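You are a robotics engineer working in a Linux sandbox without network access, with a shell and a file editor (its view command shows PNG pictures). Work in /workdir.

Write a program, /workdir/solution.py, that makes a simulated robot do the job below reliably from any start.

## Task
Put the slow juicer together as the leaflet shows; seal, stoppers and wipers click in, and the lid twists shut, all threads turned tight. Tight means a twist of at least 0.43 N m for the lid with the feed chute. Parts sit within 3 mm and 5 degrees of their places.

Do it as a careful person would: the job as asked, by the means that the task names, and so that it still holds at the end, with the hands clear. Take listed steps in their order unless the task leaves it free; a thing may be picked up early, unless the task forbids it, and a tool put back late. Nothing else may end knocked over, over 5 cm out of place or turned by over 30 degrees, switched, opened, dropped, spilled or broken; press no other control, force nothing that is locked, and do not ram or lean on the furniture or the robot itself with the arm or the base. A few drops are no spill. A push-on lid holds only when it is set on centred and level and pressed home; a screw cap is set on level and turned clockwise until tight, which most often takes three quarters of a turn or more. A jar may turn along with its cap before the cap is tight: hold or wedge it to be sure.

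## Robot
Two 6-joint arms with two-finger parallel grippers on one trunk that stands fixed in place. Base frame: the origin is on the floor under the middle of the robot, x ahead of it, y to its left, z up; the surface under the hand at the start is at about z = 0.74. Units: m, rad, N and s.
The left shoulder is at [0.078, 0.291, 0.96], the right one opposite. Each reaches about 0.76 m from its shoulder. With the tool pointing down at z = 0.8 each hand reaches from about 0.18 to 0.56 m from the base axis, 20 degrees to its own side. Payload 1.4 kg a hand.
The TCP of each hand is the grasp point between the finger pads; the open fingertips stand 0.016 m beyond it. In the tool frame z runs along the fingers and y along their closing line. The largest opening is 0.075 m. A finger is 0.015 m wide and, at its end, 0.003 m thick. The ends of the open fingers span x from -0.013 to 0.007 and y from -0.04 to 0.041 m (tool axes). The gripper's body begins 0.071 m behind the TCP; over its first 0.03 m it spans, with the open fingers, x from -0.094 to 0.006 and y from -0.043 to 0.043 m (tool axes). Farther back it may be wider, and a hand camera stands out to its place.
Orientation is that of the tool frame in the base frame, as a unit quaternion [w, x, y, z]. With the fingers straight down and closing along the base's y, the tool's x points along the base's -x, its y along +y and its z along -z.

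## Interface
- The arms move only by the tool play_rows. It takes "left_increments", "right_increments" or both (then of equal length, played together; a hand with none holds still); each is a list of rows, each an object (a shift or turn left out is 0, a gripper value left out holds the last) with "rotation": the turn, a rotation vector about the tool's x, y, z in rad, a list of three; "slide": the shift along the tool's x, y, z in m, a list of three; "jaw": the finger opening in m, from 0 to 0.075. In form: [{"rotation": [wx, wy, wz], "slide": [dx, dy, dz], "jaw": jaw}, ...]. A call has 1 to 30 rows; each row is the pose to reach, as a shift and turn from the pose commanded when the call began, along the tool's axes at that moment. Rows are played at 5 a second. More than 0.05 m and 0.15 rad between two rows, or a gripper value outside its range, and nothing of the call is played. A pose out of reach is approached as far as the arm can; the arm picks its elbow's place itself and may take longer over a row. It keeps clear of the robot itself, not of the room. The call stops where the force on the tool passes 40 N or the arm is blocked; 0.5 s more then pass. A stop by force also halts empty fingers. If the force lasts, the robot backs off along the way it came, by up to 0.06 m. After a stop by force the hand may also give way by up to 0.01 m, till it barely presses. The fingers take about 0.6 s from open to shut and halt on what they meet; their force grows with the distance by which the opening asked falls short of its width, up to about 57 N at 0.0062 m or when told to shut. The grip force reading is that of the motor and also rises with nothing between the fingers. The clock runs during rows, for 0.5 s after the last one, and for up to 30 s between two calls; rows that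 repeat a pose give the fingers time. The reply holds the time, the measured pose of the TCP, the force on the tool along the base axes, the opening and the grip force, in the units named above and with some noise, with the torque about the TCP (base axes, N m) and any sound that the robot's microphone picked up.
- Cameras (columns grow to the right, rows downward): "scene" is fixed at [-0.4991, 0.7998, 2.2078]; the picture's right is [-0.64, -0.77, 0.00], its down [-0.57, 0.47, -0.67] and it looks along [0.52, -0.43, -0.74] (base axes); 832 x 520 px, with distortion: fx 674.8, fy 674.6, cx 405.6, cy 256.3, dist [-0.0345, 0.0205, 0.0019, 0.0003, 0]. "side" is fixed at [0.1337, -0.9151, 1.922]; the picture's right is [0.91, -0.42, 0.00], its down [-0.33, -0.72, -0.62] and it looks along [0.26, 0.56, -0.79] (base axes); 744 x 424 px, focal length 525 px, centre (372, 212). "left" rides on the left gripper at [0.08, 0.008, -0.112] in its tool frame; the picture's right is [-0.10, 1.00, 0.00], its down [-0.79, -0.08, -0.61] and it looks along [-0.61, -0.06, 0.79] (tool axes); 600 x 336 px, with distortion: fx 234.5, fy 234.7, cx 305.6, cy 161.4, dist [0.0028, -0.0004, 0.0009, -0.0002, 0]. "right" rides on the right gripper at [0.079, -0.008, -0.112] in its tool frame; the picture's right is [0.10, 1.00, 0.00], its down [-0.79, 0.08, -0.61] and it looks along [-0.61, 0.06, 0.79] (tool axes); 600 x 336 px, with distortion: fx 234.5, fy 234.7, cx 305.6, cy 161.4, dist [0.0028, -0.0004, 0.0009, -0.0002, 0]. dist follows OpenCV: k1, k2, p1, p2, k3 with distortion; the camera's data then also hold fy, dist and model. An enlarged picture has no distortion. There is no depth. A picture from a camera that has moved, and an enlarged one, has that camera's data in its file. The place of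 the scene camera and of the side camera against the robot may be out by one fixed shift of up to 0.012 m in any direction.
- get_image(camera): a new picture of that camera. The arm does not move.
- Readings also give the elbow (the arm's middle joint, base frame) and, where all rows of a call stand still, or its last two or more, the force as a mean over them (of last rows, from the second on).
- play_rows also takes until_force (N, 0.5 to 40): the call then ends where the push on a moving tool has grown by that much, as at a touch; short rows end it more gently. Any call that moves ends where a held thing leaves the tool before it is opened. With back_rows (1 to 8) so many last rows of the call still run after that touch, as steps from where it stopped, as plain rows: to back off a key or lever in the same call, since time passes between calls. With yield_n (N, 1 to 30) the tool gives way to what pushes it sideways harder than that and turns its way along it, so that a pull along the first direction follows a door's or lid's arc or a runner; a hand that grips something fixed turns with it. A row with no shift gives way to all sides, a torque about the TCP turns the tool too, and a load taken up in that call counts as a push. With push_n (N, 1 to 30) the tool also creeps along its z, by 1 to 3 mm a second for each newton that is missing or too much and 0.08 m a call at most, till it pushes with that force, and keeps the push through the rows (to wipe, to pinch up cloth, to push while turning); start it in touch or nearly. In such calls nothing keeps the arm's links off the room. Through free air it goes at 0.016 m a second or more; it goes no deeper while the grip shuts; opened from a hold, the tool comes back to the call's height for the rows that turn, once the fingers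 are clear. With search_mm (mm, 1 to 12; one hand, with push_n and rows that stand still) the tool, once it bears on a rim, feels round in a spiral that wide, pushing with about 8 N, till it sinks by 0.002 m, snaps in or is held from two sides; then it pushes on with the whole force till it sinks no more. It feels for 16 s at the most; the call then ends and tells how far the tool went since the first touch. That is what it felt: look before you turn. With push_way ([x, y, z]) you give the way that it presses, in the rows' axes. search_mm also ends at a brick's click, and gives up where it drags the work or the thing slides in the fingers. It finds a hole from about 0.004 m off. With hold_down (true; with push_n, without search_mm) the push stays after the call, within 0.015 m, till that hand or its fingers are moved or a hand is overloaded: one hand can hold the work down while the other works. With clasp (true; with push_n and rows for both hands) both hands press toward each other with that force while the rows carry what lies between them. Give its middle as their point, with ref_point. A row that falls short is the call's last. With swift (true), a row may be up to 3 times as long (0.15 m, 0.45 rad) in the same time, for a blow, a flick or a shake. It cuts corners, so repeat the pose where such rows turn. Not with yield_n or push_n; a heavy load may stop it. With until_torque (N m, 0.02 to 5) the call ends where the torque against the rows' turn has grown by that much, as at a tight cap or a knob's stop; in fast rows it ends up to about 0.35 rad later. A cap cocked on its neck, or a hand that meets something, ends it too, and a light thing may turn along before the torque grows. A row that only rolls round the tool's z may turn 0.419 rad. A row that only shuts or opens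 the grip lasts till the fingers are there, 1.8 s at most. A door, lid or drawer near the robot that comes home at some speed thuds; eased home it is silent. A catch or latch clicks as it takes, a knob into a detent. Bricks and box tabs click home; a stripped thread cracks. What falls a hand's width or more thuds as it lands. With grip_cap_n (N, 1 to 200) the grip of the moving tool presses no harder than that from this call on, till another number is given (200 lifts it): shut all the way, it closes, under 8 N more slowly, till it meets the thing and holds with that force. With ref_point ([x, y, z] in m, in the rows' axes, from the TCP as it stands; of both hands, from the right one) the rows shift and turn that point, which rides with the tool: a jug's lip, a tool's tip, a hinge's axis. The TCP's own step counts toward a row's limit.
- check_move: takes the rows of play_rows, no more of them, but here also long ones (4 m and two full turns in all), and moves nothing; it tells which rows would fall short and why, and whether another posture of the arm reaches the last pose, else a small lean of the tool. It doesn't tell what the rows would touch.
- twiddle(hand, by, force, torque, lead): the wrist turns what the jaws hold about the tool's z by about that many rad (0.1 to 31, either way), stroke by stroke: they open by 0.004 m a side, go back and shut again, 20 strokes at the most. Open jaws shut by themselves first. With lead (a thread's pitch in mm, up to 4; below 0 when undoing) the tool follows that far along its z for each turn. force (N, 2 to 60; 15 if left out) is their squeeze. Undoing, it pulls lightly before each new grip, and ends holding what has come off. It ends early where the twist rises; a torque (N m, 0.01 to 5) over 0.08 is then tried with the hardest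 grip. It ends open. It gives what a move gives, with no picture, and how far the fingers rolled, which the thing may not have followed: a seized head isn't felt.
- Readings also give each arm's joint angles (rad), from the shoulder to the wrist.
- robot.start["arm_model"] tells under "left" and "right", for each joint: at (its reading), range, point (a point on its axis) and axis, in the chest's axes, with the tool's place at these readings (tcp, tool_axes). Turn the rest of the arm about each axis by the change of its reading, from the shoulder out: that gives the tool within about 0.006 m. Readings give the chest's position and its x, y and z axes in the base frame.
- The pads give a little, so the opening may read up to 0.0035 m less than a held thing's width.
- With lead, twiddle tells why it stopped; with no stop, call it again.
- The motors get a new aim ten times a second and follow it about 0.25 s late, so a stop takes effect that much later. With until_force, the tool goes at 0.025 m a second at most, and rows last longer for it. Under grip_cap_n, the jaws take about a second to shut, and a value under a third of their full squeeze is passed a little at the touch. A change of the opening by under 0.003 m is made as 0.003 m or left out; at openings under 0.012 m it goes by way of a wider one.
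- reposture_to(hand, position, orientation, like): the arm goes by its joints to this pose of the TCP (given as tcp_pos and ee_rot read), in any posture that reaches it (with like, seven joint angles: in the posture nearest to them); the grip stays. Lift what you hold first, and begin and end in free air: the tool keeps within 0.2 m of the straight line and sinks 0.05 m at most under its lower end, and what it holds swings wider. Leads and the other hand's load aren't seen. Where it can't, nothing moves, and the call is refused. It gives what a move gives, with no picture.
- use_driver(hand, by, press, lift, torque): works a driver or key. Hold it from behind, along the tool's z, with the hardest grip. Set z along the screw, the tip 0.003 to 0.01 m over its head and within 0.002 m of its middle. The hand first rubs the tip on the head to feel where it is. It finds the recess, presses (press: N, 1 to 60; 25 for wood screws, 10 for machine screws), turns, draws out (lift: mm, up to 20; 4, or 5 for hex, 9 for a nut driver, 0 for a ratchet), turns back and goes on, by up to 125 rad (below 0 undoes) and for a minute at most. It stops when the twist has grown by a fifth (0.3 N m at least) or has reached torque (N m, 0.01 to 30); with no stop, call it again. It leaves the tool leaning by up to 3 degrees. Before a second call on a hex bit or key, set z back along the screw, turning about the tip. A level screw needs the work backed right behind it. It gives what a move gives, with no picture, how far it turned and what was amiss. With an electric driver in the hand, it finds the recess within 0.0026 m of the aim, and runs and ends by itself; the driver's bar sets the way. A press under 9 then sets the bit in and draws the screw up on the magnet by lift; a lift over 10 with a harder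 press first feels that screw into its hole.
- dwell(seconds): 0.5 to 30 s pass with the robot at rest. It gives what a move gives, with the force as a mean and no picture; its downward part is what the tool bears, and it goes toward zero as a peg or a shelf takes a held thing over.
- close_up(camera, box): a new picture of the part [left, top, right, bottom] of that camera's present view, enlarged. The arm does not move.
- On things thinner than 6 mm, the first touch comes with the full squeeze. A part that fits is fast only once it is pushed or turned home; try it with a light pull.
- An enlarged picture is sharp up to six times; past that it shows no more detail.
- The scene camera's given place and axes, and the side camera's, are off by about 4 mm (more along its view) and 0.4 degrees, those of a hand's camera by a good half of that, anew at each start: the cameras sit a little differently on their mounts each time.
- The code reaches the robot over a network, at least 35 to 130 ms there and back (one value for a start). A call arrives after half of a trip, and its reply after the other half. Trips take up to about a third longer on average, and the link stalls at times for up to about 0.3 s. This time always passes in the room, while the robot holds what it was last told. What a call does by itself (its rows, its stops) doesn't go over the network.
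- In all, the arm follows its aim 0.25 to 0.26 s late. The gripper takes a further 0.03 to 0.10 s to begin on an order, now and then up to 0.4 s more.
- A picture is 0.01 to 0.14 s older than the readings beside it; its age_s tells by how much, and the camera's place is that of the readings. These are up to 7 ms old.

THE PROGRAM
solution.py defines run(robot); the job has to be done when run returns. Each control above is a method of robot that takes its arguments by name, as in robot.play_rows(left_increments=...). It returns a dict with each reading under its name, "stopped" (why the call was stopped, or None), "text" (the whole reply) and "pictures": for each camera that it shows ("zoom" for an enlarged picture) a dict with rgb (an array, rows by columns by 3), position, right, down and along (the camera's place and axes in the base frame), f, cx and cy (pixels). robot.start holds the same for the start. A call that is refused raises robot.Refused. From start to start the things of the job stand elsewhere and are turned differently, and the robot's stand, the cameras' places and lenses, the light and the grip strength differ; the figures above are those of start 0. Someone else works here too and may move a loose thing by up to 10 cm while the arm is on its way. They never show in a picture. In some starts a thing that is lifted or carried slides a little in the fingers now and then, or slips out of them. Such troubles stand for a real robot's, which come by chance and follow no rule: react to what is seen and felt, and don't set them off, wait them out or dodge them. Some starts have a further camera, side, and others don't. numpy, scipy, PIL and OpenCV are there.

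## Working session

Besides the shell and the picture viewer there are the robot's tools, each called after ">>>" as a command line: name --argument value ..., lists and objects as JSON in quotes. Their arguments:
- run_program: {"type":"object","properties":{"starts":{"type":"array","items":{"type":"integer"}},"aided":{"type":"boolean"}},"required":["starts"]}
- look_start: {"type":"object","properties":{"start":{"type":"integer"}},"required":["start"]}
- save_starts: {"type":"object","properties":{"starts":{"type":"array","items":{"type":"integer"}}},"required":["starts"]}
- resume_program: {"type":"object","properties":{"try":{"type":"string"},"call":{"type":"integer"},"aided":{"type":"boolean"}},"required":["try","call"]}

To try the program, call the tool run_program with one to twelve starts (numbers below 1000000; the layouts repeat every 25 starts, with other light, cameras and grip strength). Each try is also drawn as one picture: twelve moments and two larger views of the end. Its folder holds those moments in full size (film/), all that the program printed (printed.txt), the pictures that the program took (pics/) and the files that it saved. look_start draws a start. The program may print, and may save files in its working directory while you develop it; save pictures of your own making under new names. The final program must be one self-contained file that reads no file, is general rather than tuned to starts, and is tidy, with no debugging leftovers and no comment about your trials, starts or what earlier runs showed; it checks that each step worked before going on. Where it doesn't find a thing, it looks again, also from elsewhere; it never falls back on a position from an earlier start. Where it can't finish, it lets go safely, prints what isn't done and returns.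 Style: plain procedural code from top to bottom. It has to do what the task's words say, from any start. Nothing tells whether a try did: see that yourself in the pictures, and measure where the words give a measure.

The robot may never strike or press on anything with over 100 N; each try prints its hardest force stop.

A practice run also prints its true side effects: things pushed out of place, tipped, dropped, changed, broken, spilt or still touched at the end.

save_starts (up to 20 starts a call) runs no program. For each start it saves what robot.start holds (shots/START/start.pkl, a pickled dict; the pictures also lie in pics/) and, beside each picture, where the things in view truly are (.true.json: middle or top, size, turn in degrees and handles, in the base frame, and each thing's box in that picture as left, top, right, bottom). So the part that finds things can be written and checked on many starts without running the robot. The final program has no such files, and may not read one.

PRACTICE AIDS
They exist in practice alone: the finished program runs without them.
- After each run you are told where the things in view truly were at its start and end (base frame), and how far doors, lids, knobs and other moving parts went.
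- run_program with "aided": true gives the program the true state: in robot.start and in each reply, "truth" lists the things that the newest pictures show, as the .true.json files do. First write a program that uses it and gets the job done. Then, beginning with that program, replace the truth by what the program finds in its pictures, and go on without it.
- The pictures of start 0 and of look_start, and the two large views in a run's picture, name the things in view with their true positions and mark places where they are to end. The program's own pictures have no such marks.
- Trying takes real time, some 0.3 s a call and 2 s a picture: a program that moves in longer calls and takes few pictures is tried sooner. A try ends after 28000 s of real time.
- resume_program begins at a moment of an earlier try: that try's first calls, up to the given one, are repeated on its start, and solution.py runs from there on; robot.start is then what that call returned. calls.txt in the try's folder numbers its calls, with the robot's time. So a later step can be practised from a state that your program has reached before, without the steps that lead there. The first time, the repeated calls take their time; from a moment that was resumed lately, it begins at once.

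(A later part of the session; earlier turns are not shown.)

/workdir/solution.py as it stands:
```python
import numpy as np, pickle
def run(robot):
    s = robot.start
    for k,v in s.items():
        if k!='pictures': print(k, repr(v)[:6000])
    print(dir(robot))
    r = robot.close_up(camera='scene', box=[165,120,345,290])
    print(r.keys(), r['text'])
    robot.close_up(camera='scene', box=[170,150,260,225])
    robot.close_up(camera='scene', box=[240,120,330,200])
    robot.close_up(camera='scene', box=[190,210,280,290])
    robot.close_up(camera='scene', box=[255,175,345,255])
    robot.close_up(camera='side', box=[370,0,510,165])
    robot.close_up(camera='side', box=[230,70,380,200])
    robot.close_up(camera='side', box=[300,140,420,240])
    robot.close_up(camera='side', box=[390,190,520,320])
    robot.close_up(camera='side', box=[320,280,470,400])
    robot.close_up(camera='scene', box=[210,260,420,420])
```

View /workdir/runs/002_start0/film.png

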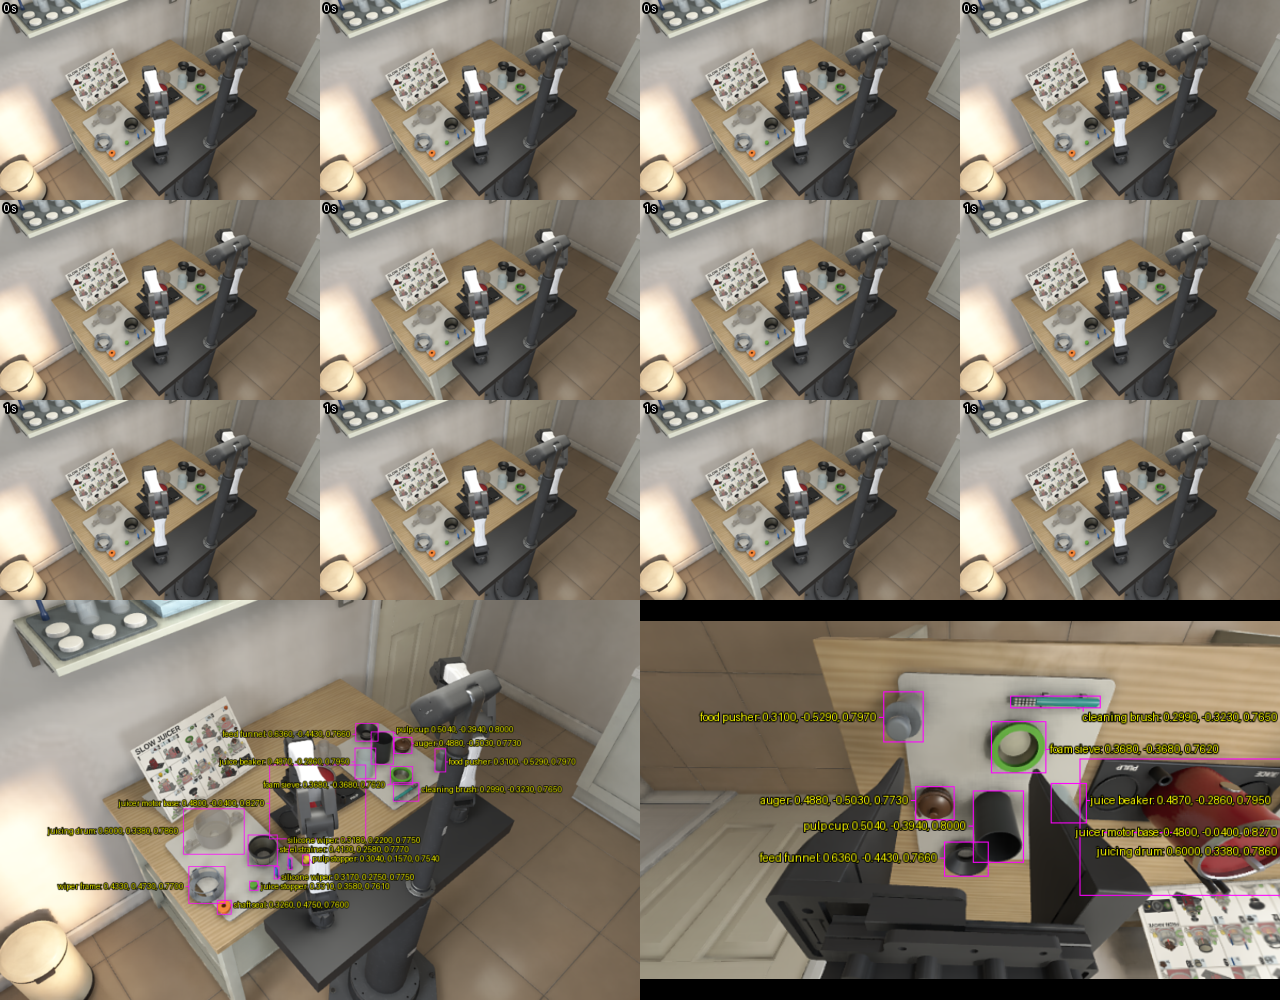

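View /workdir/runs/002_start0/pics/001_zoom.png

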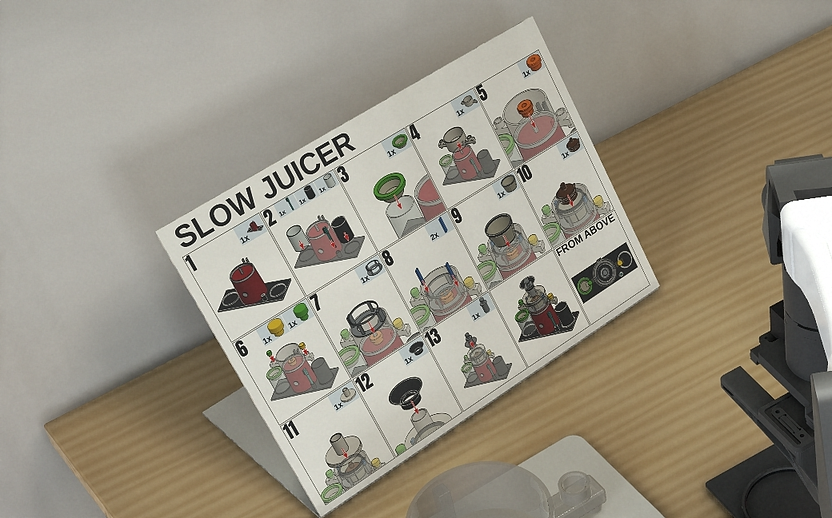

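View /workdir/runs/002_start0/pics/002_zoom.png

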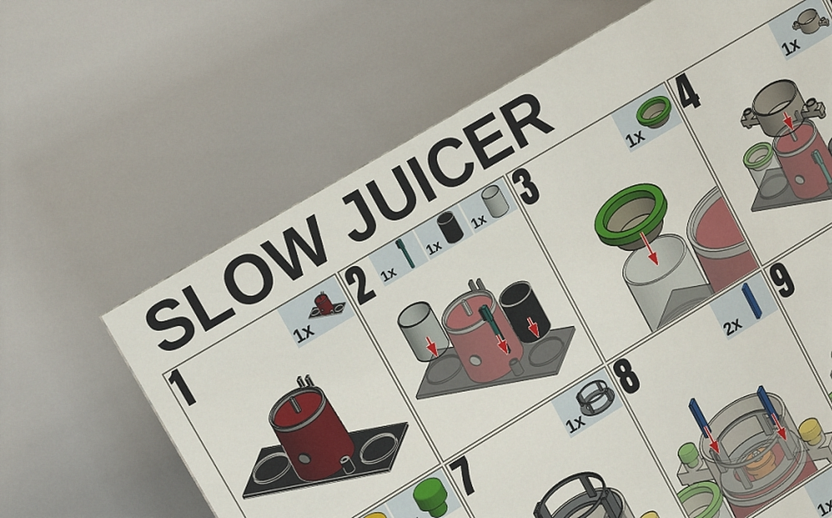

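View /workdir/runs/002_start0/pics/007_zoom.png

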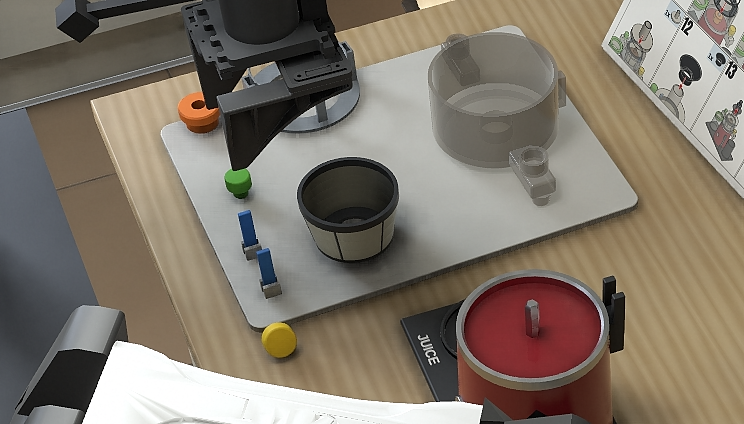

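View /workdir/runs/002_start0/pics/008_zoom.png

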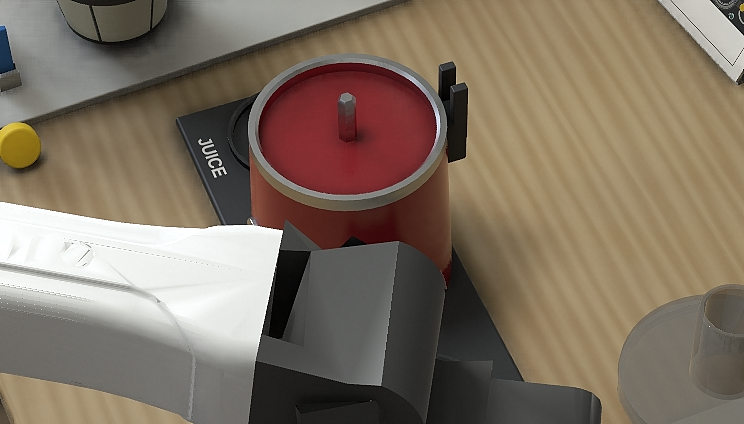

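View /workdir/runs/002_start0/pics/009_zoom.png

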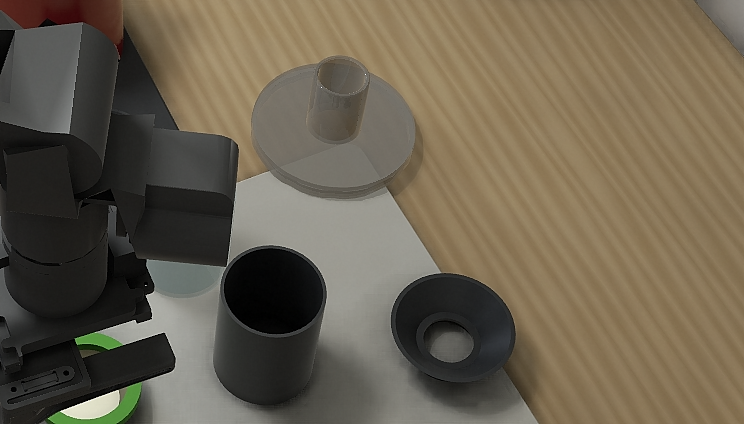

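View /workdir/runs/002_start0/pics/011_zoom.png

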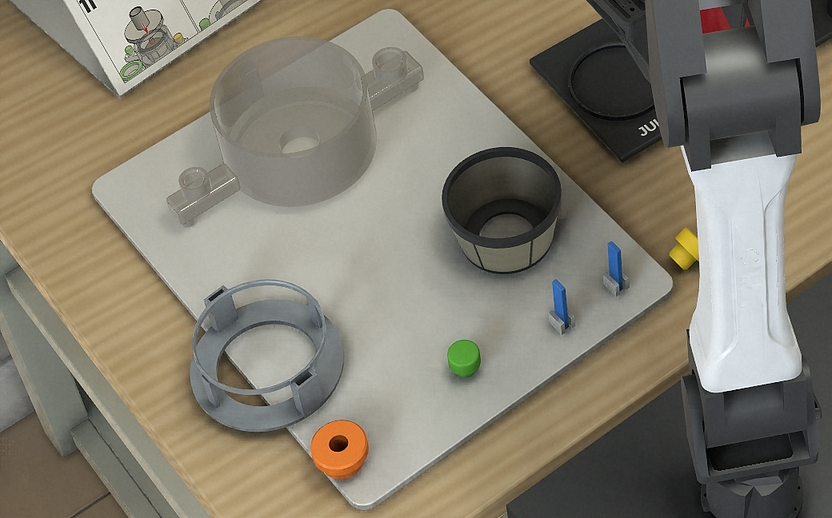

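```bash
cd /workdir; cat > tools_truth.py <<'EOF'
import json,glob,collections,sys
def truth(s):
    d={}
    for cam in ['scene','side','left','right']:
        try: t=json.load(open(f'shots/{s}/pics/000_{cam}.true.json'))['things']
        except FileNotFoundError: continue
        for x in t:
            d[(x['name'],tuple(x['centre']))]=x
    return list(d.values())
if __name__=='__main__':
    by=collections.defaultdict(list)
    for s in range(20):
        for x in truth(s): by[x['name']].append((s,x))
    for n,l in by.items():
        print(n, l[0][1]['size'], set(tuple(x['size']) for s,x in l))
        print('   '+' | '.join(f"{s}:{x['centre'][0]:.3f},{x['centre'][1]:.3f},{x['centre'][2]:.3f} {x['yaw']:.0f}"+(f" T{x['tilt']}" if x['tilt'] else '') for s,x in l))
EOF
python3 tools_truth.py
```

```text
juicer motor base [0.35, 0.146, 0.175] {(0.35, 0.146, 0.175)}
   0:0.480,-0.040,0.827 -92 | 1:0.465,0.019,0.827 -22 | 2:0.513,-0.074,0.827 1 | 3:0.481,0.014,0.827 173 | 4:0.382,-0.102,0.827 4 | 5:0.585,0.032,0.827 -20 | 6:0.566,-0.034,0.827 9 | 7:0.492,0.039,0.827 179 | 8:0.435,0.008,0.827 -180 | 9:0.539,-0.053,0.827 28 | 10:0.479,0.081,0.827 8 | 11:0.554,-0.081,0.827 165 | 12:0.452,0.025,0.827 -28 | 13:0.434,-0.029,0.827 6 | 14:0.602,0.037,0.827 -2 | 15:0.431,0.008,0.827 -95 | 16:0.542,-0.055,0.827 160 | 17:0.504,-0.001,0.827 5 | 18:0.530,0.022,0.827 -164 | 19:0.592,0.048,0.827 -40
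juice beaker [0.076, 0.076, 0.095] {(0.076, 0.076, 0.095)}
   0:0.487,-0.286,0.795 78 | 1:0.392,-0.248,0.795 -120 | 2:0.350,-0.291,0.795 158 | 3:0.407,-0.221,0.795 -1 | 4:0.348,-0.340,0.795 123 | 5:0.540,-0.218,0.795 -20 | 6:0.569,-0.277,0.795 -101 | 7:0.400,-0.174,0.793 71 T9 | 8:0.348,-0.229,0.795 -92 | 9:0.466,-0.292,0.795 -86 | 10:0.408,-0.255,0.795 -168 | 11:0.478,-0.329,0.795 -157 | 12:0.461,-0.200,0.795 159 | 13:0.354,-0.236,0.795 90 | 14:0.553,-0.245,0.795 -89 | 15:0.439,-0.264,0.795 -168 | 16:0.551,-0.291,0.795 -90 | 17:0.473,-0.298,0.795 -118 | 18:0.420,-0.188,0.795 74 | 19:0.447,-0.185,0.795 162
foam sieve [0.082, 0.08, 0.029] {(0.082, 0.08, 0.029)}
   0:0.368,-0.368,0.762 -6 | 1:0.323,-0.373,0.762 -89 | 2:0.336,-0.463,0.762 -93 | 3:0.320,-0.370,0.762 -90 | 4:0.333,-0.471,0.762 -84 | 5:0.464,-0.353,0.762 -94 | 6:0.442,-0.423,0.762 -83 | 7:0.320,-0.370,0.762 -90 | 8:0.316,-0.367,0.762 -92 | 9:0.376,-0.425,0.762 -86 | 10:0.323,-0.352,0.762 167 | 11:0.401,-0.458,0.762 -87 | 12:0.371,-0.359,0.762 -92 | 13:0.315,-0.394,0.762 -92 | 14:0.455,-0.371,0.762 -89 | 15:0.333,-0.389,0.762 -87 | 16:0.421,-0.414,0.762 -90 | 17:0.360,-0.411,0.762 -85 | 18:0.336,-0.375,0.762 79 | 19:0.420,-0.320,0.762 -90
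pulp cup [0.076, 0.076, 0.105] {(0.076, 0.076, 0.105)}
   0:0.504,-0.394,0.800 -70 | 1:0.428,-0.357,0.800 -89 | 2:0.435,-0.428,0.800 -174 | 3:0.443,-0.326,0.800 -81 | 4:0.439,-0.455,0.800 102 | 5:0.570,-0.345,0.800 -94 | 6:0.545,-0.396,0.800 -83 | 7:0.438,-0.321,0.800 139 | 8:0.413,-0.369,0.800 179 | 9:0.480,-0.402,0.800 -86 | 10:0.492,-0.411,0.800 -32 | 11:0.505,-0.438,0.800 -87 | 12:0.496,-0.365,0.800 31 | 13:0.421,-0.383,0.800 -92 | 14:0.560,-0.355,0.800 -89 | 15:0.437,-0.369,0.800 -87 | 16:0.525,-0.399,0.800 -90 | 17:0.486,-0.435,0.800 -5 | 18:0.479,-0.316,0.800 -172 | 19:0.525,-0.305,0.800 -90
cleaning brush [0.02, 0.012, 0.125] {(0.02, 0.012, 0.125)}
   0:0.299,-0.323,0.765 -1 T90 | 1:0.255,-0.287,0.765 1 T90 | 2:0.275,-0.372,0.765 -3 T90 | 3:0.253,-0.283,0.765 0 T90 | 4:0.258,-0.390,0.765 6 T90 | 5:0.404,-0.261,0.765 -4 T90 | 6:0.366,-0.344,0.765 7 T90 | 7:0.254,-0.282,0.765 0 T90 | 8:0.252,-0.278,0.765 -2 T90 | 9:0.303,-0.342,0.765 4 T90 | 10:0.270,-0.275,0.765 -8 T90 | 11:0.330,-0.374,0.765 3 T90 | 12:0.308,-0.268,0.765 -2 T90 | 13:0.253,-0.304,0.765 -2 T90 | 14:0.387,-0.284,0.765 1 T90 | 15:0.262,-0.305,0.765 3 T90 | 16:0.354,-0.327,0.765 0 T90 | 17:0.295,-0.377,0.765 5 T90 | 18:0.350,-0.231,0.765 -4 T90 | 19:0.354,-0.232,0.765 0 T90
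juicing drum [0.242, 0.14, 0.076] {(0.242, 0.14, 0.076)}
   0:0.600,0.338,0.786 -89 | 1:0.582,0.387,0.786 74 | 2:0.527,0.302,0.786 -91 | 3:0.589,0.338,0.786 -87 | 4:0.542,0.295,0.786 -89 | 5:0.715,0.405,0.786 105 | 6:0.693,0.296,0.786 -92 | 7:0.583,0.349,0.786 -72 | 8:0.614,0.254,0.786 -96 | 9:0.597,0.283,0.786 -91 | 10:0.556,0.366,0.786 -94 | 11:0.667,0.251,0.786 -99 | 12:0.585,0.374,0.786 -90 | 13:0.559,0.320,0.786 -93 | 14:0.707,0.319,0.786 -91 | 15:0.596,0.410,0.786 -105 | 16:0.673,0.346,0.786 78 | 17:0.650,0.324,0.786 92 | 18:0.690,0.366,0.786 -72 | 19:0.640,0.467,0.786 -81
wiper frame [0.118, 0.118, 0.045] {(0.118, 0.118, 0.045)}
   0:0.433,0.473,0.770 -174 | 1:0.380,0.455,0.770 -90 | 2:0.367,0.390,0.770 -91 | 3:0.380,0.471,0.770 99 | 4:0.379,0.377,0.770 -89 | 5:0.530,0.455,0.770 -90 | 6:0.503,0.426,0.770 -28 | 7:0.380,0.524,0.770 97 | 8:0.380,0.455,0.770 -90 | 9:0.427,0.442,0.770 -2 | 10:0.414,0.520,0.770 1 | 11:0.478,0.351,0.770 -87 | 12:0.424,0.461,0.770 -90 | 13:0.403,0.414,0.770 -93 | 14:0.514,0.488,0.770 106 T7 | 15:0.380,0.455,0.770 -90 | 16:0.482,0.428,0.770 -88 | 17:0.464,0.461,0.770 4 | 18:0.505,0.453,0.770 -93 | 19:0.468,0.527,0.770 -81
steel strainer [0.095, 0.095, 0.058] {(0.095, 0.095, 0.058)}
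   0:0.413,0.258,0.777 -66 | 1:0.364,0.305,0.777 100 | 2:0.354,0.158,0.777 -111 | 3:0.379,0.299,0.777 -94 | 4:0.383,0.217,0.777 -89 | 5:0.531,0.333,0.777 0 | 6:0.495,0.237,0.777 -87 | 7:0.415,0.234,0.777 88 | 8:0.339,0.282,0.777 9 | 9:0.394,0.169,0.777 -1 | 10:0.405,0.274,0.777 102 | 11:0.471,0.152,0.777 174 | 12:0.423,0.301,0.777 -90 | 13:0.391,0.206,0.777 179 | 14:0.511,0.224,0.777 -170 | 15:0.412,0.322,0.777 -12 | 16:0.468,0.289,0.777 -97 | 17:0.452,0.269,0.777 162 | 18:0.479,0.322,0.777 13 | 19:0.491,0.369,0.777 -81
auger [0.07, 0.07, 0.05] {(0.07, 0.07, 0.05)}
   0:0.488,-0.503,0.773 -91 | 1:0.633,-0.508,0.771 25 T13 | 2:0.477,-0.615,0.772 -131 T15 | 3:0.409,-0.496,0.773 168 | 4:0.467,-0.566,0.773 179 | 5:0.566,-0.460,0.773 -150 | 6:0.504,-0.531,0.773 33 | 7:0.514,-0.470,0.773 77 | 8:0.437,-0.462,0.773 -92 | 9:0.433,-0.569,0.771 113 T12 | 10:0.240,-0.461,0.773 16 | 11:0.531,-0.542,0.773 -87 | 12:0.451,-0.480,0.773 -170 | 13:0.436,-0.489,0.773 -92 | 14:0.389,-0.470,0.773 13 | 15:0.462,-0.473,0.773 -87 | 16:0.546,-0.504,0.773 -90 | 17:0.489,-0.552,0.773 -98 | 18:0.535,-0.461,0.773 -166 | 19:0.459,-0.470,0.770 61 T11
feed funnel [0.093, 0.093, 0.036] {(0.093, 0.093, 0.036)}
   0:0.636,-0.443,0.766 179 | 1:0.647,-0.381,0.763 7 T11 | 2:0.658,-0.541,0.762 -105 T10 | 3:0.635,-0.433,0.764 -90 T14 | 4:0.596,-0.492,0.766 -75 | 5:0.699,-0.434,0.766 -94 | 6:0.735,-0.447,0.766 138 | 7:0.727,-0.407,0.758 -108 | 8:0.579,-0.429,0.766 -124 | 9:0.730,-0.477,0.758 -1 | 10:0.710,-0.437,0.758 -29 | 11:0.699,-0.499,0.766 -86 | 12:0.648,-0.440,0.766 -141 | 13:0.582,-0.467,0.766 -60 | 14:0.769,-0.427,0.764 -100 T15 | 15:0.765,-0.408,0.758 -49 | 16:0.690,-0.483,0.766 -66 | 17:0.688,-0.508,0.764 13 T15 | 18:0.644,-0.406,0.766 -94 | 19:0.734,-0.390,0.764 165 T15
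food pusher [0.047, 0.047, 0.098] {(0.047, 0.047, 0.098)}
   0:0.310,-0.529,0.797 96 | 1:0.313,-0.498,0.797 19 | 2:0.292,-0.586,0.797 25 | 3:0.278,-0.473,0.797 120 | 4:0.367,-0.563,0.797 -84 | 5:0.381,-0.544,0.762 142 T85 | 6:0.388,-0.554,0.797 -91 | 7:0.275,-0.570,0.762 -178 T85 | 8:0.343,-0.575,0.762 21 T85 | 9:0.332,-0.510,0.797 16 | 10:0.386,-0.507,0.797 -53 | 11:0.371,-0.546,0.797 -121 | 12:0.355,-0.456,0.797 6 | 13:0.300,-0.514,0.797 75 | 14:0.551,-0.461,0.797 113 | 15:0.380,-0.499,0.797 124 | 16:0.406,-0.533,0.797 138 | 17:0.323,-0.556,0.797 53 | 18:0.450,-0.431,0.797 93 | 19:0.342,-0.422,0.797 -19
shaft seal [0.042, 0.04, 0.025] {(0.042, 0.04, 0.025)}
   0:0.326,0.475,0.760 78 | 1:0.269,0.509,0.760 106 | 2:0.230,0.419,0.760 -114 | 3:0.269,0.478,0.760 -148 | 4:0.264,0.405,0.760 -89 | 5:0.386,0.538,0.757 179 T20 | 6:0.308,0.337,0.757 138 T19 | 7:0.218,0.520,0.757 148 T24 | 8:0.262,0.544,0.758 -160 T72 | 9:0.286,0.409,0.760 -75 | 10:0.274,0.533,0.760 19 | 11:0.371,0.387,0.760 90 | 12:0.282,0.525,0.760 -23 | 13:0.238,0.481,0.757 -160 T19 | 14:0.394,0.485,0.757 -101 T24 | 15:0.258,0.463,0.760 -143 | 16:0.342,0.454,0.760 60 | 17:0.315,0.495,0.758 128 T72 | 18:0.354,0.499,0.760 -20 | 19:0.349,0.540,0.760 -81
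juice stopper [0.025, 0.025, 0.026] {(0.025, 0.025, 0.026)}
   0:0.331,0.358,0.761 -53 | 1:0.416,0.205,0.753 -170 | 2:0.252,0.158,0.761 117 | 3:0.463,0.312,0.761 172 | 4:0.338,0.113,0.751 167 T66 | 5:0.433,0.436,0.761 -36 | 6:0.433,0.160,0.761 -177 | 7:0.251,0.222,0.761 153 | 8:0.242,0.428,0.761 127 | 9:0.461,0.272,0.761 98 | 10:0.266,0.387,0.761 -43 | 11:0.443,0.240,0.761 176 | 12:0.532,0.222,0.761 -8 | 13:0.287,0.390,0.761 -93 | 14:0.402,0.390,0.761 160 | 15:0.369,0.222,0.761 163 | 16:0.347,0.186,0.761 -151 | 17:0.306,0.297,0.761 -123 | 18:0.389,0.430,0.761 -93 | 19:0.358,0.481,0.761 -81
pulp stopper [0.03, 0.03, 0.026] {(0.03, 0.03, 0.026)}
   0:0.304,0.157,0.754 69 T66 | 1:0.252,0.201,0.754 68 T66 | 2:0.251,0.307,0.761 -91 | 3:0.279,0.357,0.761 123 | 4:0.299,0.276,0.761 39 | 5:0.484,0.244,0.761 -53 | 6:0.578,0.221,0.761 -132 | 7:0.306,0.237,0.761 66 | 8:0.426,0.364,0.761 -89 | 9:0.478,0.220,0.761 69 | 10:0.313,0.287,0.761 124 | 11:0.342,0.244,0.761 138 | 12:0.329,0.396,0.761 -68 | 13:0.295,0.322,0.761 -114 | 14:0.453,0.366,0.761 -112 | 15:0.292,0.399,0.761 -6 | 16:0.418,0.172,0.754 -38 T66 | 17:0.391,0.141,0.753 -167 | 18:0.455,0.195,0.754 -114 T66 | 19:0.367,0.426,0.761 -81
silicone wiper [0.005, 0.012, 0.054] {(0.005, 0.012, 0.054)}
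   0:0.317,0.275,0.775 -89 | 0:0.318,0.220,0.775 -89 | 1:0.257,0.310,0.775 -90 | 1:0.257,0.255,0.775 -90 | 2:0.242,0.247,0.775 -91 | 2:0.241,0.192,0.775 -91 | 3:0.257,0.323,0.775 -94 | 3:0.253,0.268,0.775 -94 | 4:0.259,0.229,0.775 -89 | 4:0.261,0.174,0.775 -89 | 5:0.407,0.310,0.775 -90 | 5:0.407,0.255,0.775 -90 | 6:0.355,0.252,0.775 -89 | 6:0.356,0.197,0.775 -89 | 7:0.259,0.310,0.775 -90 | 7:0.259,0.255,0.775 -90 | 8:0.257,0.310,0.775 -90 | 8:0.257,0.255,0.775 -90 | 9:0.312,0.231,0.775 -91 | 9:0.311,0.176,0.775 -91 | 10:0.268,0.329,0.775 -94 | 10:0.264,0.274,0.775 -94 | 11:0.364,0.200,0.775 -87 | 11:0.367,0.145,0.775 -87 | 12:0.300,0.316,0.775 -90 | 12:0.300,0.261,0.775 -90 | 13:0.272,0.276,0.775 -93 | 13:0.269,0.221,0.775 -93 | 14:0.422,0.267,0.775 -91 | 14:0.421,0.212,0.775 -91 | 15:0.257,0.310,0.775 -90 | 15:0.257,0.255,0.775 -90 | 16:0.364,0.280,0.775 -88 | 16:0.365,0.225,0.775 -88 | 17:0.307,0.260,0.775 -90 | 17:0.307,0.205,0.775 -90 | 18:0.374,0.316,0.775 -93 | 18:0.371,0.261,0.775 -93 | 19:0.368,0.366,0.775 -81 | 19:0.376,0.311,0.775 -81
```

```bash
cd /workdir; cat > mont.py <<'EOF'
import sys,cv2,numpy as np
def mont(ims,cols,out=None,scale=1):
    ims=[cv2.resize(i,None,fx=scale,fy=scale,interpolation=cv2.INTER_AREA if scale<1 else cv2.INTER_CUBIC) if scale!=1 else i for i in ims]
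    h=max(i.shape[0] for i in ims); w=max(i.shape[1] for i in ims)
    rows=(len(ims)+cols-1)//cols
    M=np.zeros((rows*h,cols*w,3),np.uint8)
    for k,i in enumerate(ims):
        if i.ndim==2: i=cv2.cvtColor(i,cv2.COLOR_GRAY2BGR)
        M[k//cols*h:k//cols*h+i.shape[0],k%cols*w:k%cols*w+i.shape[1]]=i
    if out: cv2.imwrite(out,M)
    return M
if __name__=='__main__':
    out,cols,scale=sys.argv[1],int(sys.argv[2]),float(sys.argv[3])
    ims=[]
    for f in sys.argv[4:]:
        i=cv2.imread(f); cv2.putText(i,f[-28:],(5,18),0,0.6,(0,255,255),2); ims.append(i)
    mont(ims,cols,out,scale)
EOF
mkdir -p v; python3 mont.py v/a.png 2 1 shots/{1,2,3,5}/pics/000_scene.png; python3 mont.py v/b.png 2 1 shots/{7,8,14,19}/pics/000_scene.png
python3 - <<'EOF'
import pickle
for s in range(20):
    d=pickle.load(open(f'/workdir/shots/{s}/start.pkl','rb'))
    p=d['pictures']
    print(s,d['left_tcp_pos'],d['right_tcp_pos'],d['chest position'],list(p), p['scene']['position'],p['scene']['along'],p['scene']['rgb'].shape,p['scene']['f'],p['left']['rgb'].shape,p['left']['f'], p['side']['position'] if 'side' in p else '')
print(d.keys(), p['left'].keys())
EOF
```

```text
0 [0.2975, 0.1514, 1.0138] [0.2686, -0.4537, 1.0115] [-0.0002, 0.0001, 0.96] ['scene', 'right', 'left', 'side'] [-0.4991  0.7998  2.2078] [ 0.5192 -0.4283 -0.7396] (520, 832, 3) 674.8 (336, 600, 3) 234.5 [ 0.1337 -0.9151  1.922 ]
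1 [0.3038, 0.1404, 1.0145] [0.2577, -0.0931, 1.0147] [-0.0001, 0.0001, 0.9599] ['scene', 'right', 'left', 'side'] [0.5881 0.7299 1.6823] [-0.1523 -0.5934 -0.7904] (520, 832, 3) 469.4 (336, 600, 3) 234.5 [-0.368  -1.2651  1.9515]
2 [0.2807, 0.4353, 1.0124] [0.2401, -0.4865, 1.0123] [-0.0, -0.0001, 0.9599] ['scene', 'right', 'left', 'side'] [0.7021 0.7349 1.5021] [-0.2901 -0.6729 -0.6804] (520, 832, 3) 474.2 (336, 600, 3) 234.5 [-0.2494  1.3077  1.887 ]
3 [0.3038, 0.1398, 1.0144] [0.2778, -0.4403, 1.0103] [0.0001, 0.0003, 0.96] ['scene', 'right', 'left', 'side'] [-0.1832 -1.1661  2.1206] [ 0.3596  0.6006 -0.7141] (520, 832, 3) 674.8 (336, 600, 3) 234.5 [ 0.6724 -0.7385  1.626 ]
4 [0.2653, 0.0788, 1.0144] [0.2831, -0.1754, 1.0144] [-0.0, 0.0001, 0.96] ['scene', 'right', 'left', 'side'] [-0.1388 -0.7237  2.0545] [ 0.4001  0.4306 -0.809 ] (520, 832, 3) 664.3 (336, 600, 3) 234.5 [0.6429 0.5275 1.7775]
5 [0.2438, 0.4839, 1.0124] [0.2788, -0.4372, 1.0132] [-0.0001, -0.0, 0.96] ['scene', 'right', 'left', 'side'] [0.3047 0.7751 2.1061] [ 0.2015 -0.4543 -0.8678] (520, 832, 3) 538.9 (336, 600, 3) 234.5 [ 0.7785 -0.883   1.5283]
6 [0.269, 0.4576, 1.0136] [0.2581, -0.4721, 1.0121] [-0.0, -0.0, 0.9601] ['scene', 'right', 'left', 'side'] [ 0.1266 -1.1297  2.2813] [ 0.2196  0.5536 -0.8033] (520, 832, 3) 674.8 (336, 600, 3) 234.5 [0.2573 0.5335 1.7498]
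7 [0.2863, 0.1717, 1.0143] [0.281, -0.4386, 1.0113] [0.0, -0.0001, 0.9601] ['scene', 'right', 'left', 'side'] [-0.2145  0.7007  2.0207] [ 0.4399 -0.4085 -0.7998] (520, 832, 3) 570.2 (336, 600, 3) 234.5 [-0.0508 -0.8827  1.9889]
8 [0.2999, 0.1484, 1.0148] [0.2807, -0.4339, 1.0121] [-0.0, -0.0001, 0.9599] ['scene', 'right', 'left', 'side'] [-0.3998  0.7723  1.8379] [ 0.5492 -0.4712 -0.6902] (520, 832, 3) 674.8 (336, 600, 3) 234.5 [ 0.808  -1.1252  1.7563]
9 [0.2661, 0.4562, 1.0124] [0.259, -0.4695, 1.0125] [0.0002, -0.0001, 0.96] ['scene', 'right', 'left', 'side'] [ 0.0195 -0.8142  2.0284] [ 0.3316  0.4857 -0.8088] (520, 832, 3) 596.7 (336, 600, 3) 234.5 [0.6294 0.6078 1.7596]
10 [0.3138, 0.2432, 1.0145] [0.2677, -0.0579, 1.0145] [0.0001, -0.0, 0.9599] ['scene', 'right', 'left', 'side'] [-0.4734 -1.0841  2.166 ] [ 0.4578  0.5395 -0.7066] (520, 832, 3) 674.8 (336, 600, 3) 234.5 [ 0.1487 -0.8595  1.5767]
11 [0.2652, 0.0705, 1.0143] [0.2455, -0.4825, 1.0151] [-0.0001, 0.0001, 0.9601] ['scene', 'right', 'left', 'side'] [0.5305 0.7635 1.4705] [-0.0126 -0.7591 -0.6509] (520, 832, 3) 487.9 (336, 600, 3) 234.5 [ 0.519  -1.2264  1.6532]
12 [0.3002, 0.1436, 1.0148] [0.2702, -0.4497, 1.0131] [0.0, 0.0, 0.9598] ['scene', 'right', 'left', 'side'] [-0.168   0.5118  2.0911] [ 0.4213 -0.3092 -0.8526] (520, 832, 3) 609.7 (336, 600, 3) 234.5 [ 0.2036 -1.0366  1.8344]
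13 [0.3044, 0.1374, 1.0153] [0.3042, -0.1353, 1.0143] [0.0, -0.0001, 0.9601] ['scene', 'right', 'left', 'side'] [ 0.125  -0.8937  1.4622] [ 0.2698  0.7269 -0.6316] (520, 832, 3) 564.5 (336, 600, 3) 234.5 [ 0.8166 -0.814   1.4619]
14 [0.2466, 0.4818, 1.0128] [0.2772, -0.4427, 1.011] [0.0001, 0.0001, 0.9601] ['scene', 'right', 'left', 'side'] [0.4119 0.7689 1.7323] [ 0.1664 -0.5763 -0.8001] (520, 832, 3) 437.3 (336, 600, 3) 234.5 [-0.245  -0.99    2.2731]
15 [0.2863, 0.1686, 1.0134] [0.2711, -0.4506, 1.0117] [-0.0001, -0.0001, 0.9599] ['scene', 'right', 'left', 'side'] [0.064  0.8202 1.4964] [ 0.4474 -0.6161 -0.6482] (520, 832, 3) 472.1 (336, 600, 3) 234.5 [ 0.5456 -0.9027  1.4964]
16 [0.3066, 0.1342, 1.0144] [0.2555, -0.4723, 1.0123] [0.0001, -0.0001, 0.9598] ['scene', 'right', 'left', 'side'] [0.6261 0.7261 1.6366] [-0.1441 -0.629  -0.7639] (520, 832, 3) 467.5 (336, 600, 3) 234.5 [-0.272   1.0711  2.1332]
17 [0.3036, 0.1403, 1.0144] [0.265, -0.4644, 1.0117] [-0.0, 0.0001, 0.9601] ['scene', 'right', 'left', 'side'] [-0.2312  1.1207  2.2166] [ 0.3906 -0.5652 -0.7266] (520, 832, 3) 674.8 (336, 600, 3) 234.5 [-0.3995 -1.0756  2.2167]
18 [0.2973, 0.1563, 1.0145] [0.2834, -0.4342, 1.0119] [-0.0001, 0.0, 0.9599] ['scene', 'right', 'left', 'side'] [-0.2159 -1.1189  2.1783] [ 0.3982  0.5844 -0.7071] (520, 832, 3) 674.8 (336, 600, 3) 234.5 [ 0.7171 -0.9924  1.9062]
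19 [0.3348, 0.2759, 1.0144] [0.2911, -0.4219, 1.0116] [0.0, -0.0, 0.9599] ['scene', 'right', 'left', 'side'] [-0.1774  1.1474  2.2365] [ 0.3917 -0.5422 -0.7434] (520, 832, 3) 674.8 (336, 600, 3) 234.5 [0.3317 1.0813 1.9048]
dict_keys(['stopped', 'text', 't', 'left_tcp_pos', 'left_ee_rot', 'left_ft_force', 'left_moment', 'left_opening', 'left_gripper_force', 'left_joint angles', 'left_elbow', 'right_tcp_pos', 'right_ee_rot', 'right_ft_force', 'right_moment', 'right_opening', 'right_gripper_force', 'right_joint angles', 'right_elbow', 'chest position', 'chest axes', 'pictures', 'arm_model']) dict_keys(['position', 'right', 'down', 'along', 'f', 'cx', 'cy', 'fy', 'dist', 'model', 'age_s', 'rgb'])
```

View /workdir/v/a.png

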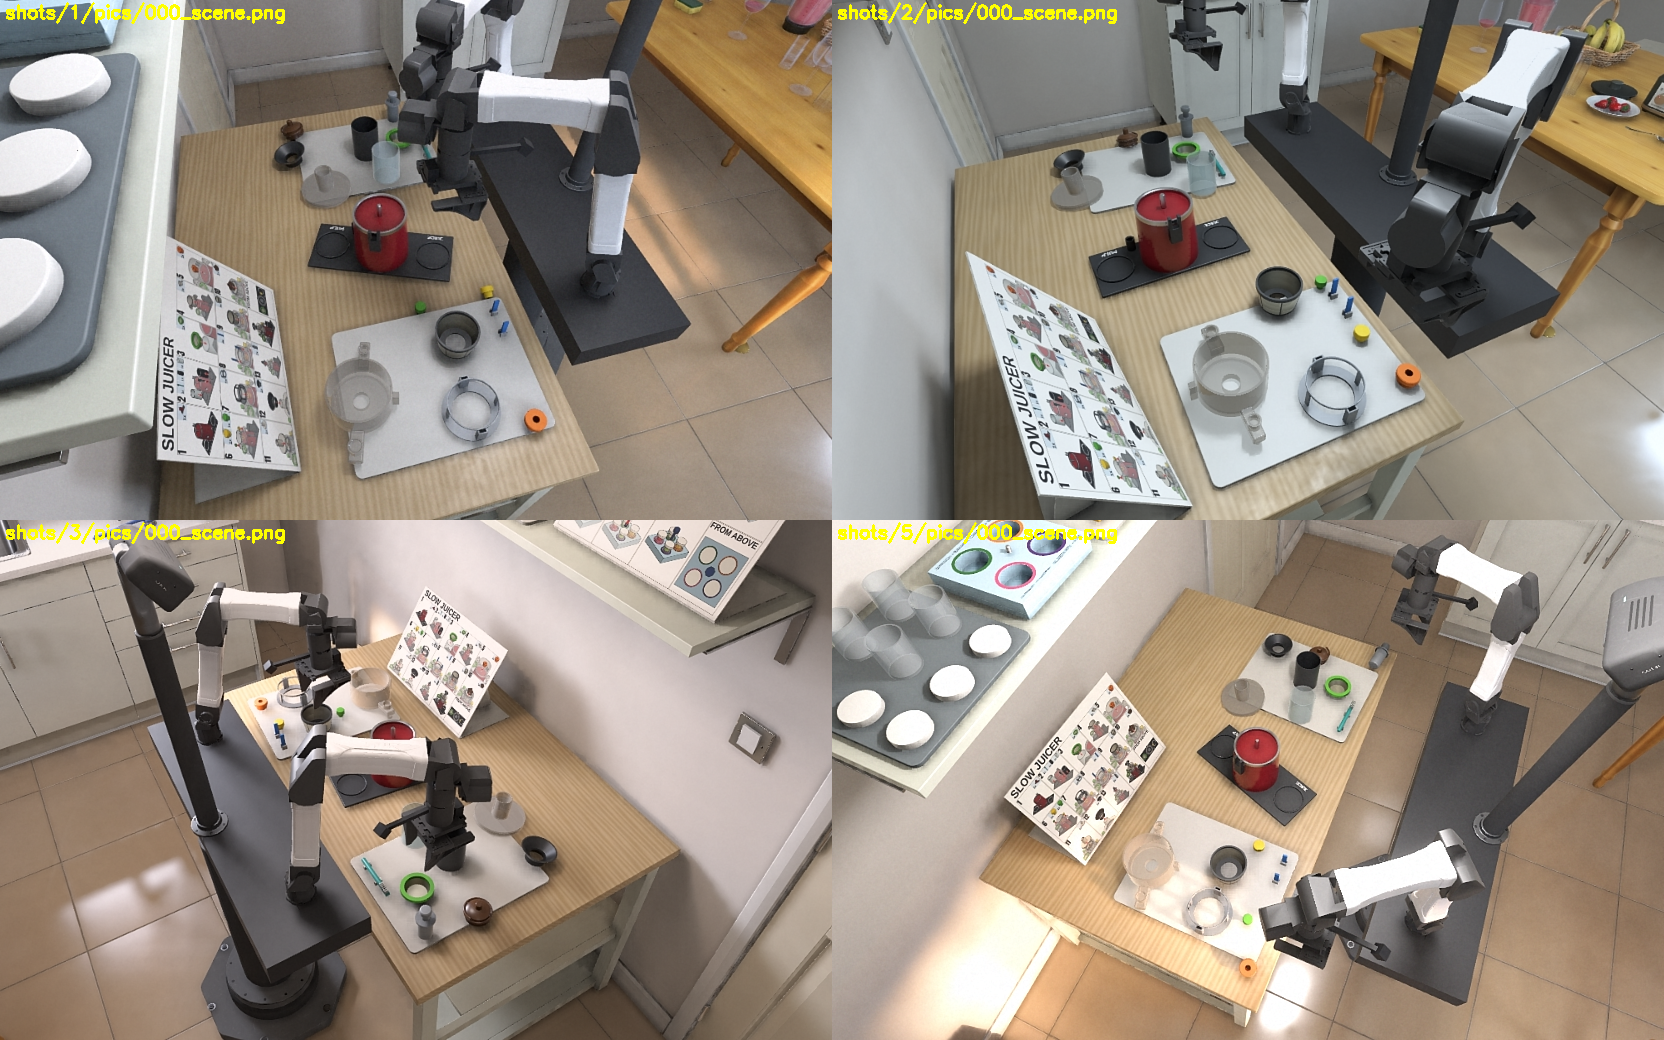

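View /workdir/v/b.png

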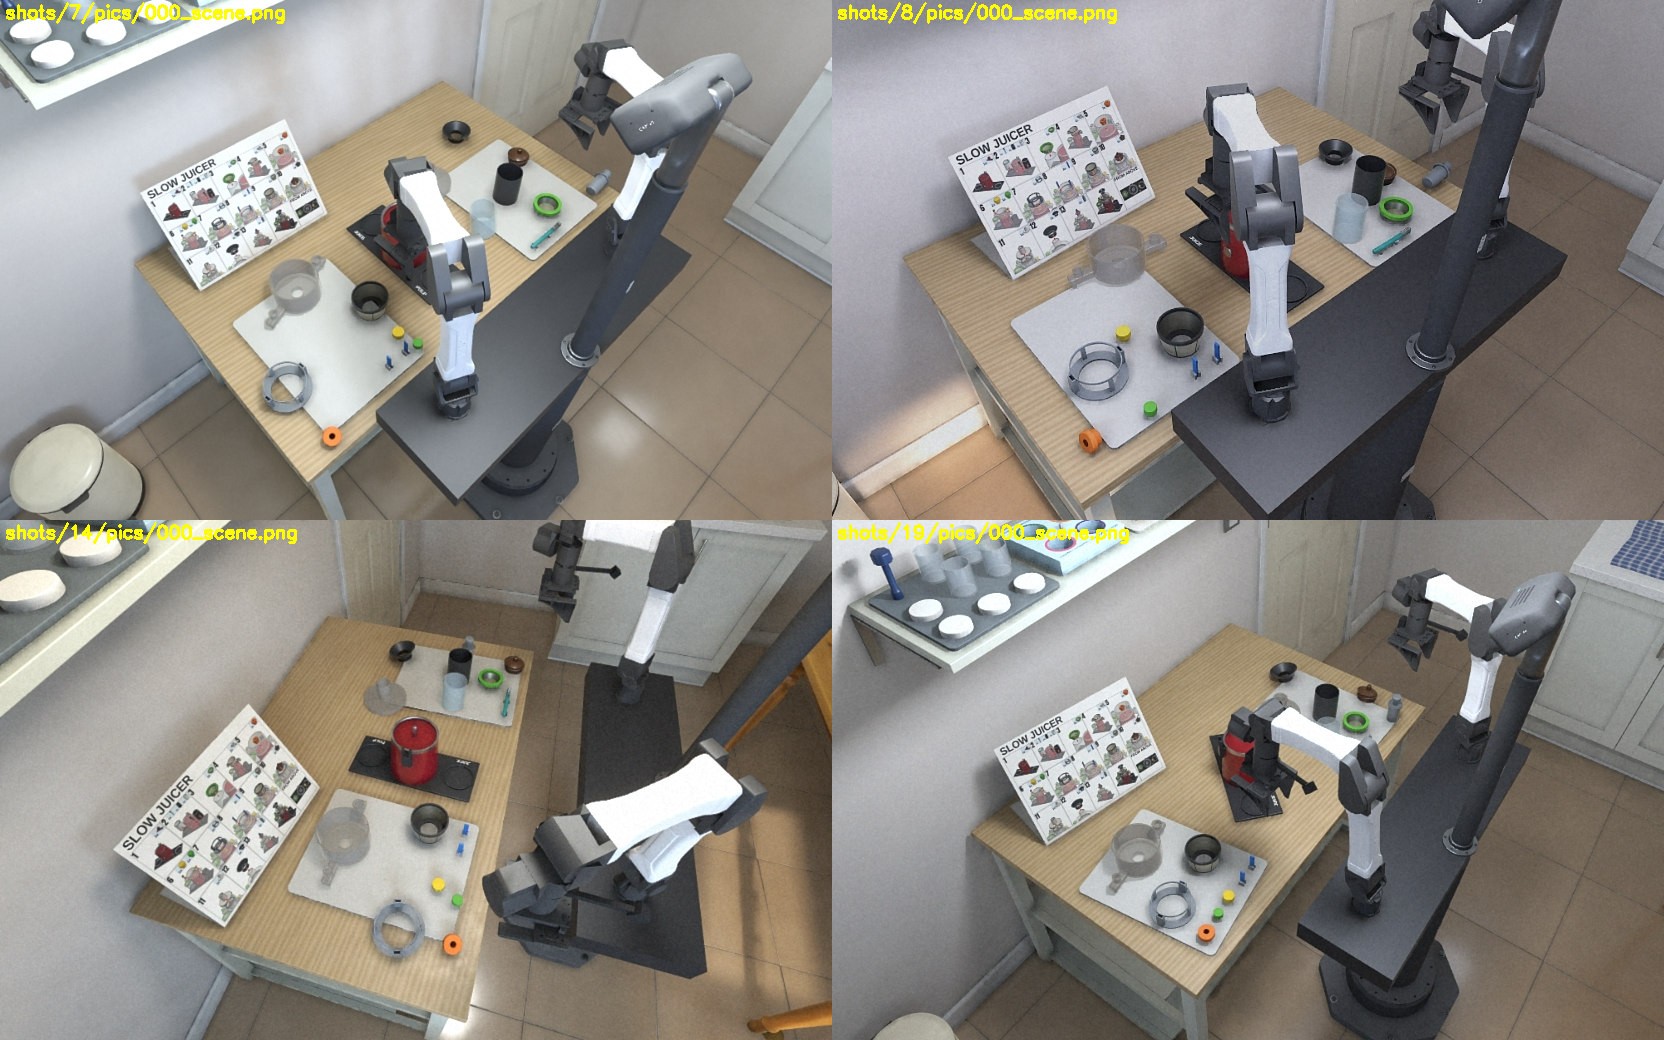

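```bash
cd /workdir; mkdir -p dev; cat > dev/lib0.py <<'EOF'
import numpy as np, pickle, time, os, cv2
from scipy.spatial.transform import Rotation as Rot
np.set_printoptions(precision=4, suppress=True, linewidth=200)
def rv(v): return Rot.from_rotvec(v).as_matrix()
def lg(R): return Rot.from_matrix(R).as_rotvec()
def T(R=None,p=None):
    M=np.eye(4)
    if R is not None: M[:3,:3]=R
    if p is not None: M[:3,3]=p
    return M
def inv(M): return T(M[:3,:3].T,-M[:3,:3].T@M[:3,3])
def q2R(q): return Rot.from_quat([q[1],q[2],q[3],q[0]]).as_matrix()
def R2q(R):
    x,y,z,w=Rot.from_matrix(R).as_quat(); return [float(w),float(x),float(y),float(z)]
def Rz(a): return rv([0,0,a])
DOWN=np.diag([-1.,1,-1])
def tool(az,tilt,roll=0):
    return Rz(np.radians(az))@rv([0,-np.radians(tilt),0])@DOWN@Rz(np.radians(roll))
def read(r,h): return T(q2R(r[h+'_ee_rot']),r[h+'_tcp_pos'])
class S: pass
LOG=[]
def init(robot):
    S.robot=robot; S.last=robot.start
    S.cmd={h:read(robot.start,h) for h in('left','right')}
    LOG.append(('start',None,robot.start))
def call(name,**kw):
    t=time.time()
    r=getattr(S.robot,name)(**kw)
    if 'left_tcp_pos' in r or 'right_tcp_pos' in r: S.last=r
    r['wall']=time.time()-t
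    r['cmd']={h:S.cmd[h].copy() for h in S.cmd}
    LOG.append((name,kw,r)); return r
def rows_to(h,G,step=0.04,astep=0.12,jaw=None):
    D=inv(S.cmd[h])@G; w=lg(D[:3,:3]); d=D[:3,3]
    n=max(1,int(np.ceil(max(np.linalg.norm(d)/step,np.linalg.norm(w)/astep))))
    rows=[{'slide':(d*k/n).tolist(),'rotation':(w*k/n).tolist()} for k in range(1,n+1)]
    if jaw is not None:
        for r in rows: r['jaw']=jaw
    return rows
def move(h,G,step=0.04,astep=0.12,jaw=None,hold=0,**kw):
    while True:
        rows=rows_to(h,G,step,astep,jaw); more=len(rows)>30-hold
        rows=rows[:30-hold]
        if not more: rows=rows+[rows[-1]]*hold
        S.cmd[h]=S.cmd[h]@T(rv(rows[-1]['rotation']),rows[-1]['slide'])
        r=call('play_rows',**{h+'_increments':rows},**kw)
        if r['stopped']:
            print('STOP',r['stopped']); S.cmd[h]=read(r,h); return r
        if not more: return r
def err(h,G=None):
    G=S.cmd[h] if G is None else G
    M=read(S.last,h); return np.r_[(M[:3,3]-G[:3,3])*1000,np.degrees(lg(M[:3,:3]@G[:3,:3].T))].round(1)
def snap(cam,box=None):
    if box is None: return call('get_image',camera=cam)['pictures'][cam]
    return call('close_up',camera=cam,box=[int(b) for b in box])['pictures']['zoom']
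def dump(): pickle.dump(LOG,open('log.pkl','wb'))
def things(r=None):
    return {t['name']:t for t in (r or S.robot.start)['truth']}
EOF
cat > dev/e1.py <<'EOF'
def run(robot):
    init(robot); print(os.getcwd(), os.cpu_count())
    r=move('left',T(tool(0,25),[0.55,0.27,1.05])); print(r['text']); print(r.keys(), r['pictures'].keys(), r['wall'], err('left'))
    r=move('left',T(tool(0,25),[0.66,0.25,1.02]),jaw=0.075); print(r['text'],err('left'))
    snap('left')
    for x in (170,260,350):
        for y in (20,80,140):
            snap('left',[x,y,x+110,y+62])
    r=call('check_move',left_increments=rows_to('left',T(tool(0,0),[0.7,0.25,1.02]))); print(r['text'])
    r=call('dwell',seconds=1); print(r['text'])
    print([(n,round(r.get('wall',0),2)) for n,k,r in LOG])
    dump()
EOF
cat dev/lib0.py dev/e1.py > solution.py
```

```text
(no output)
```

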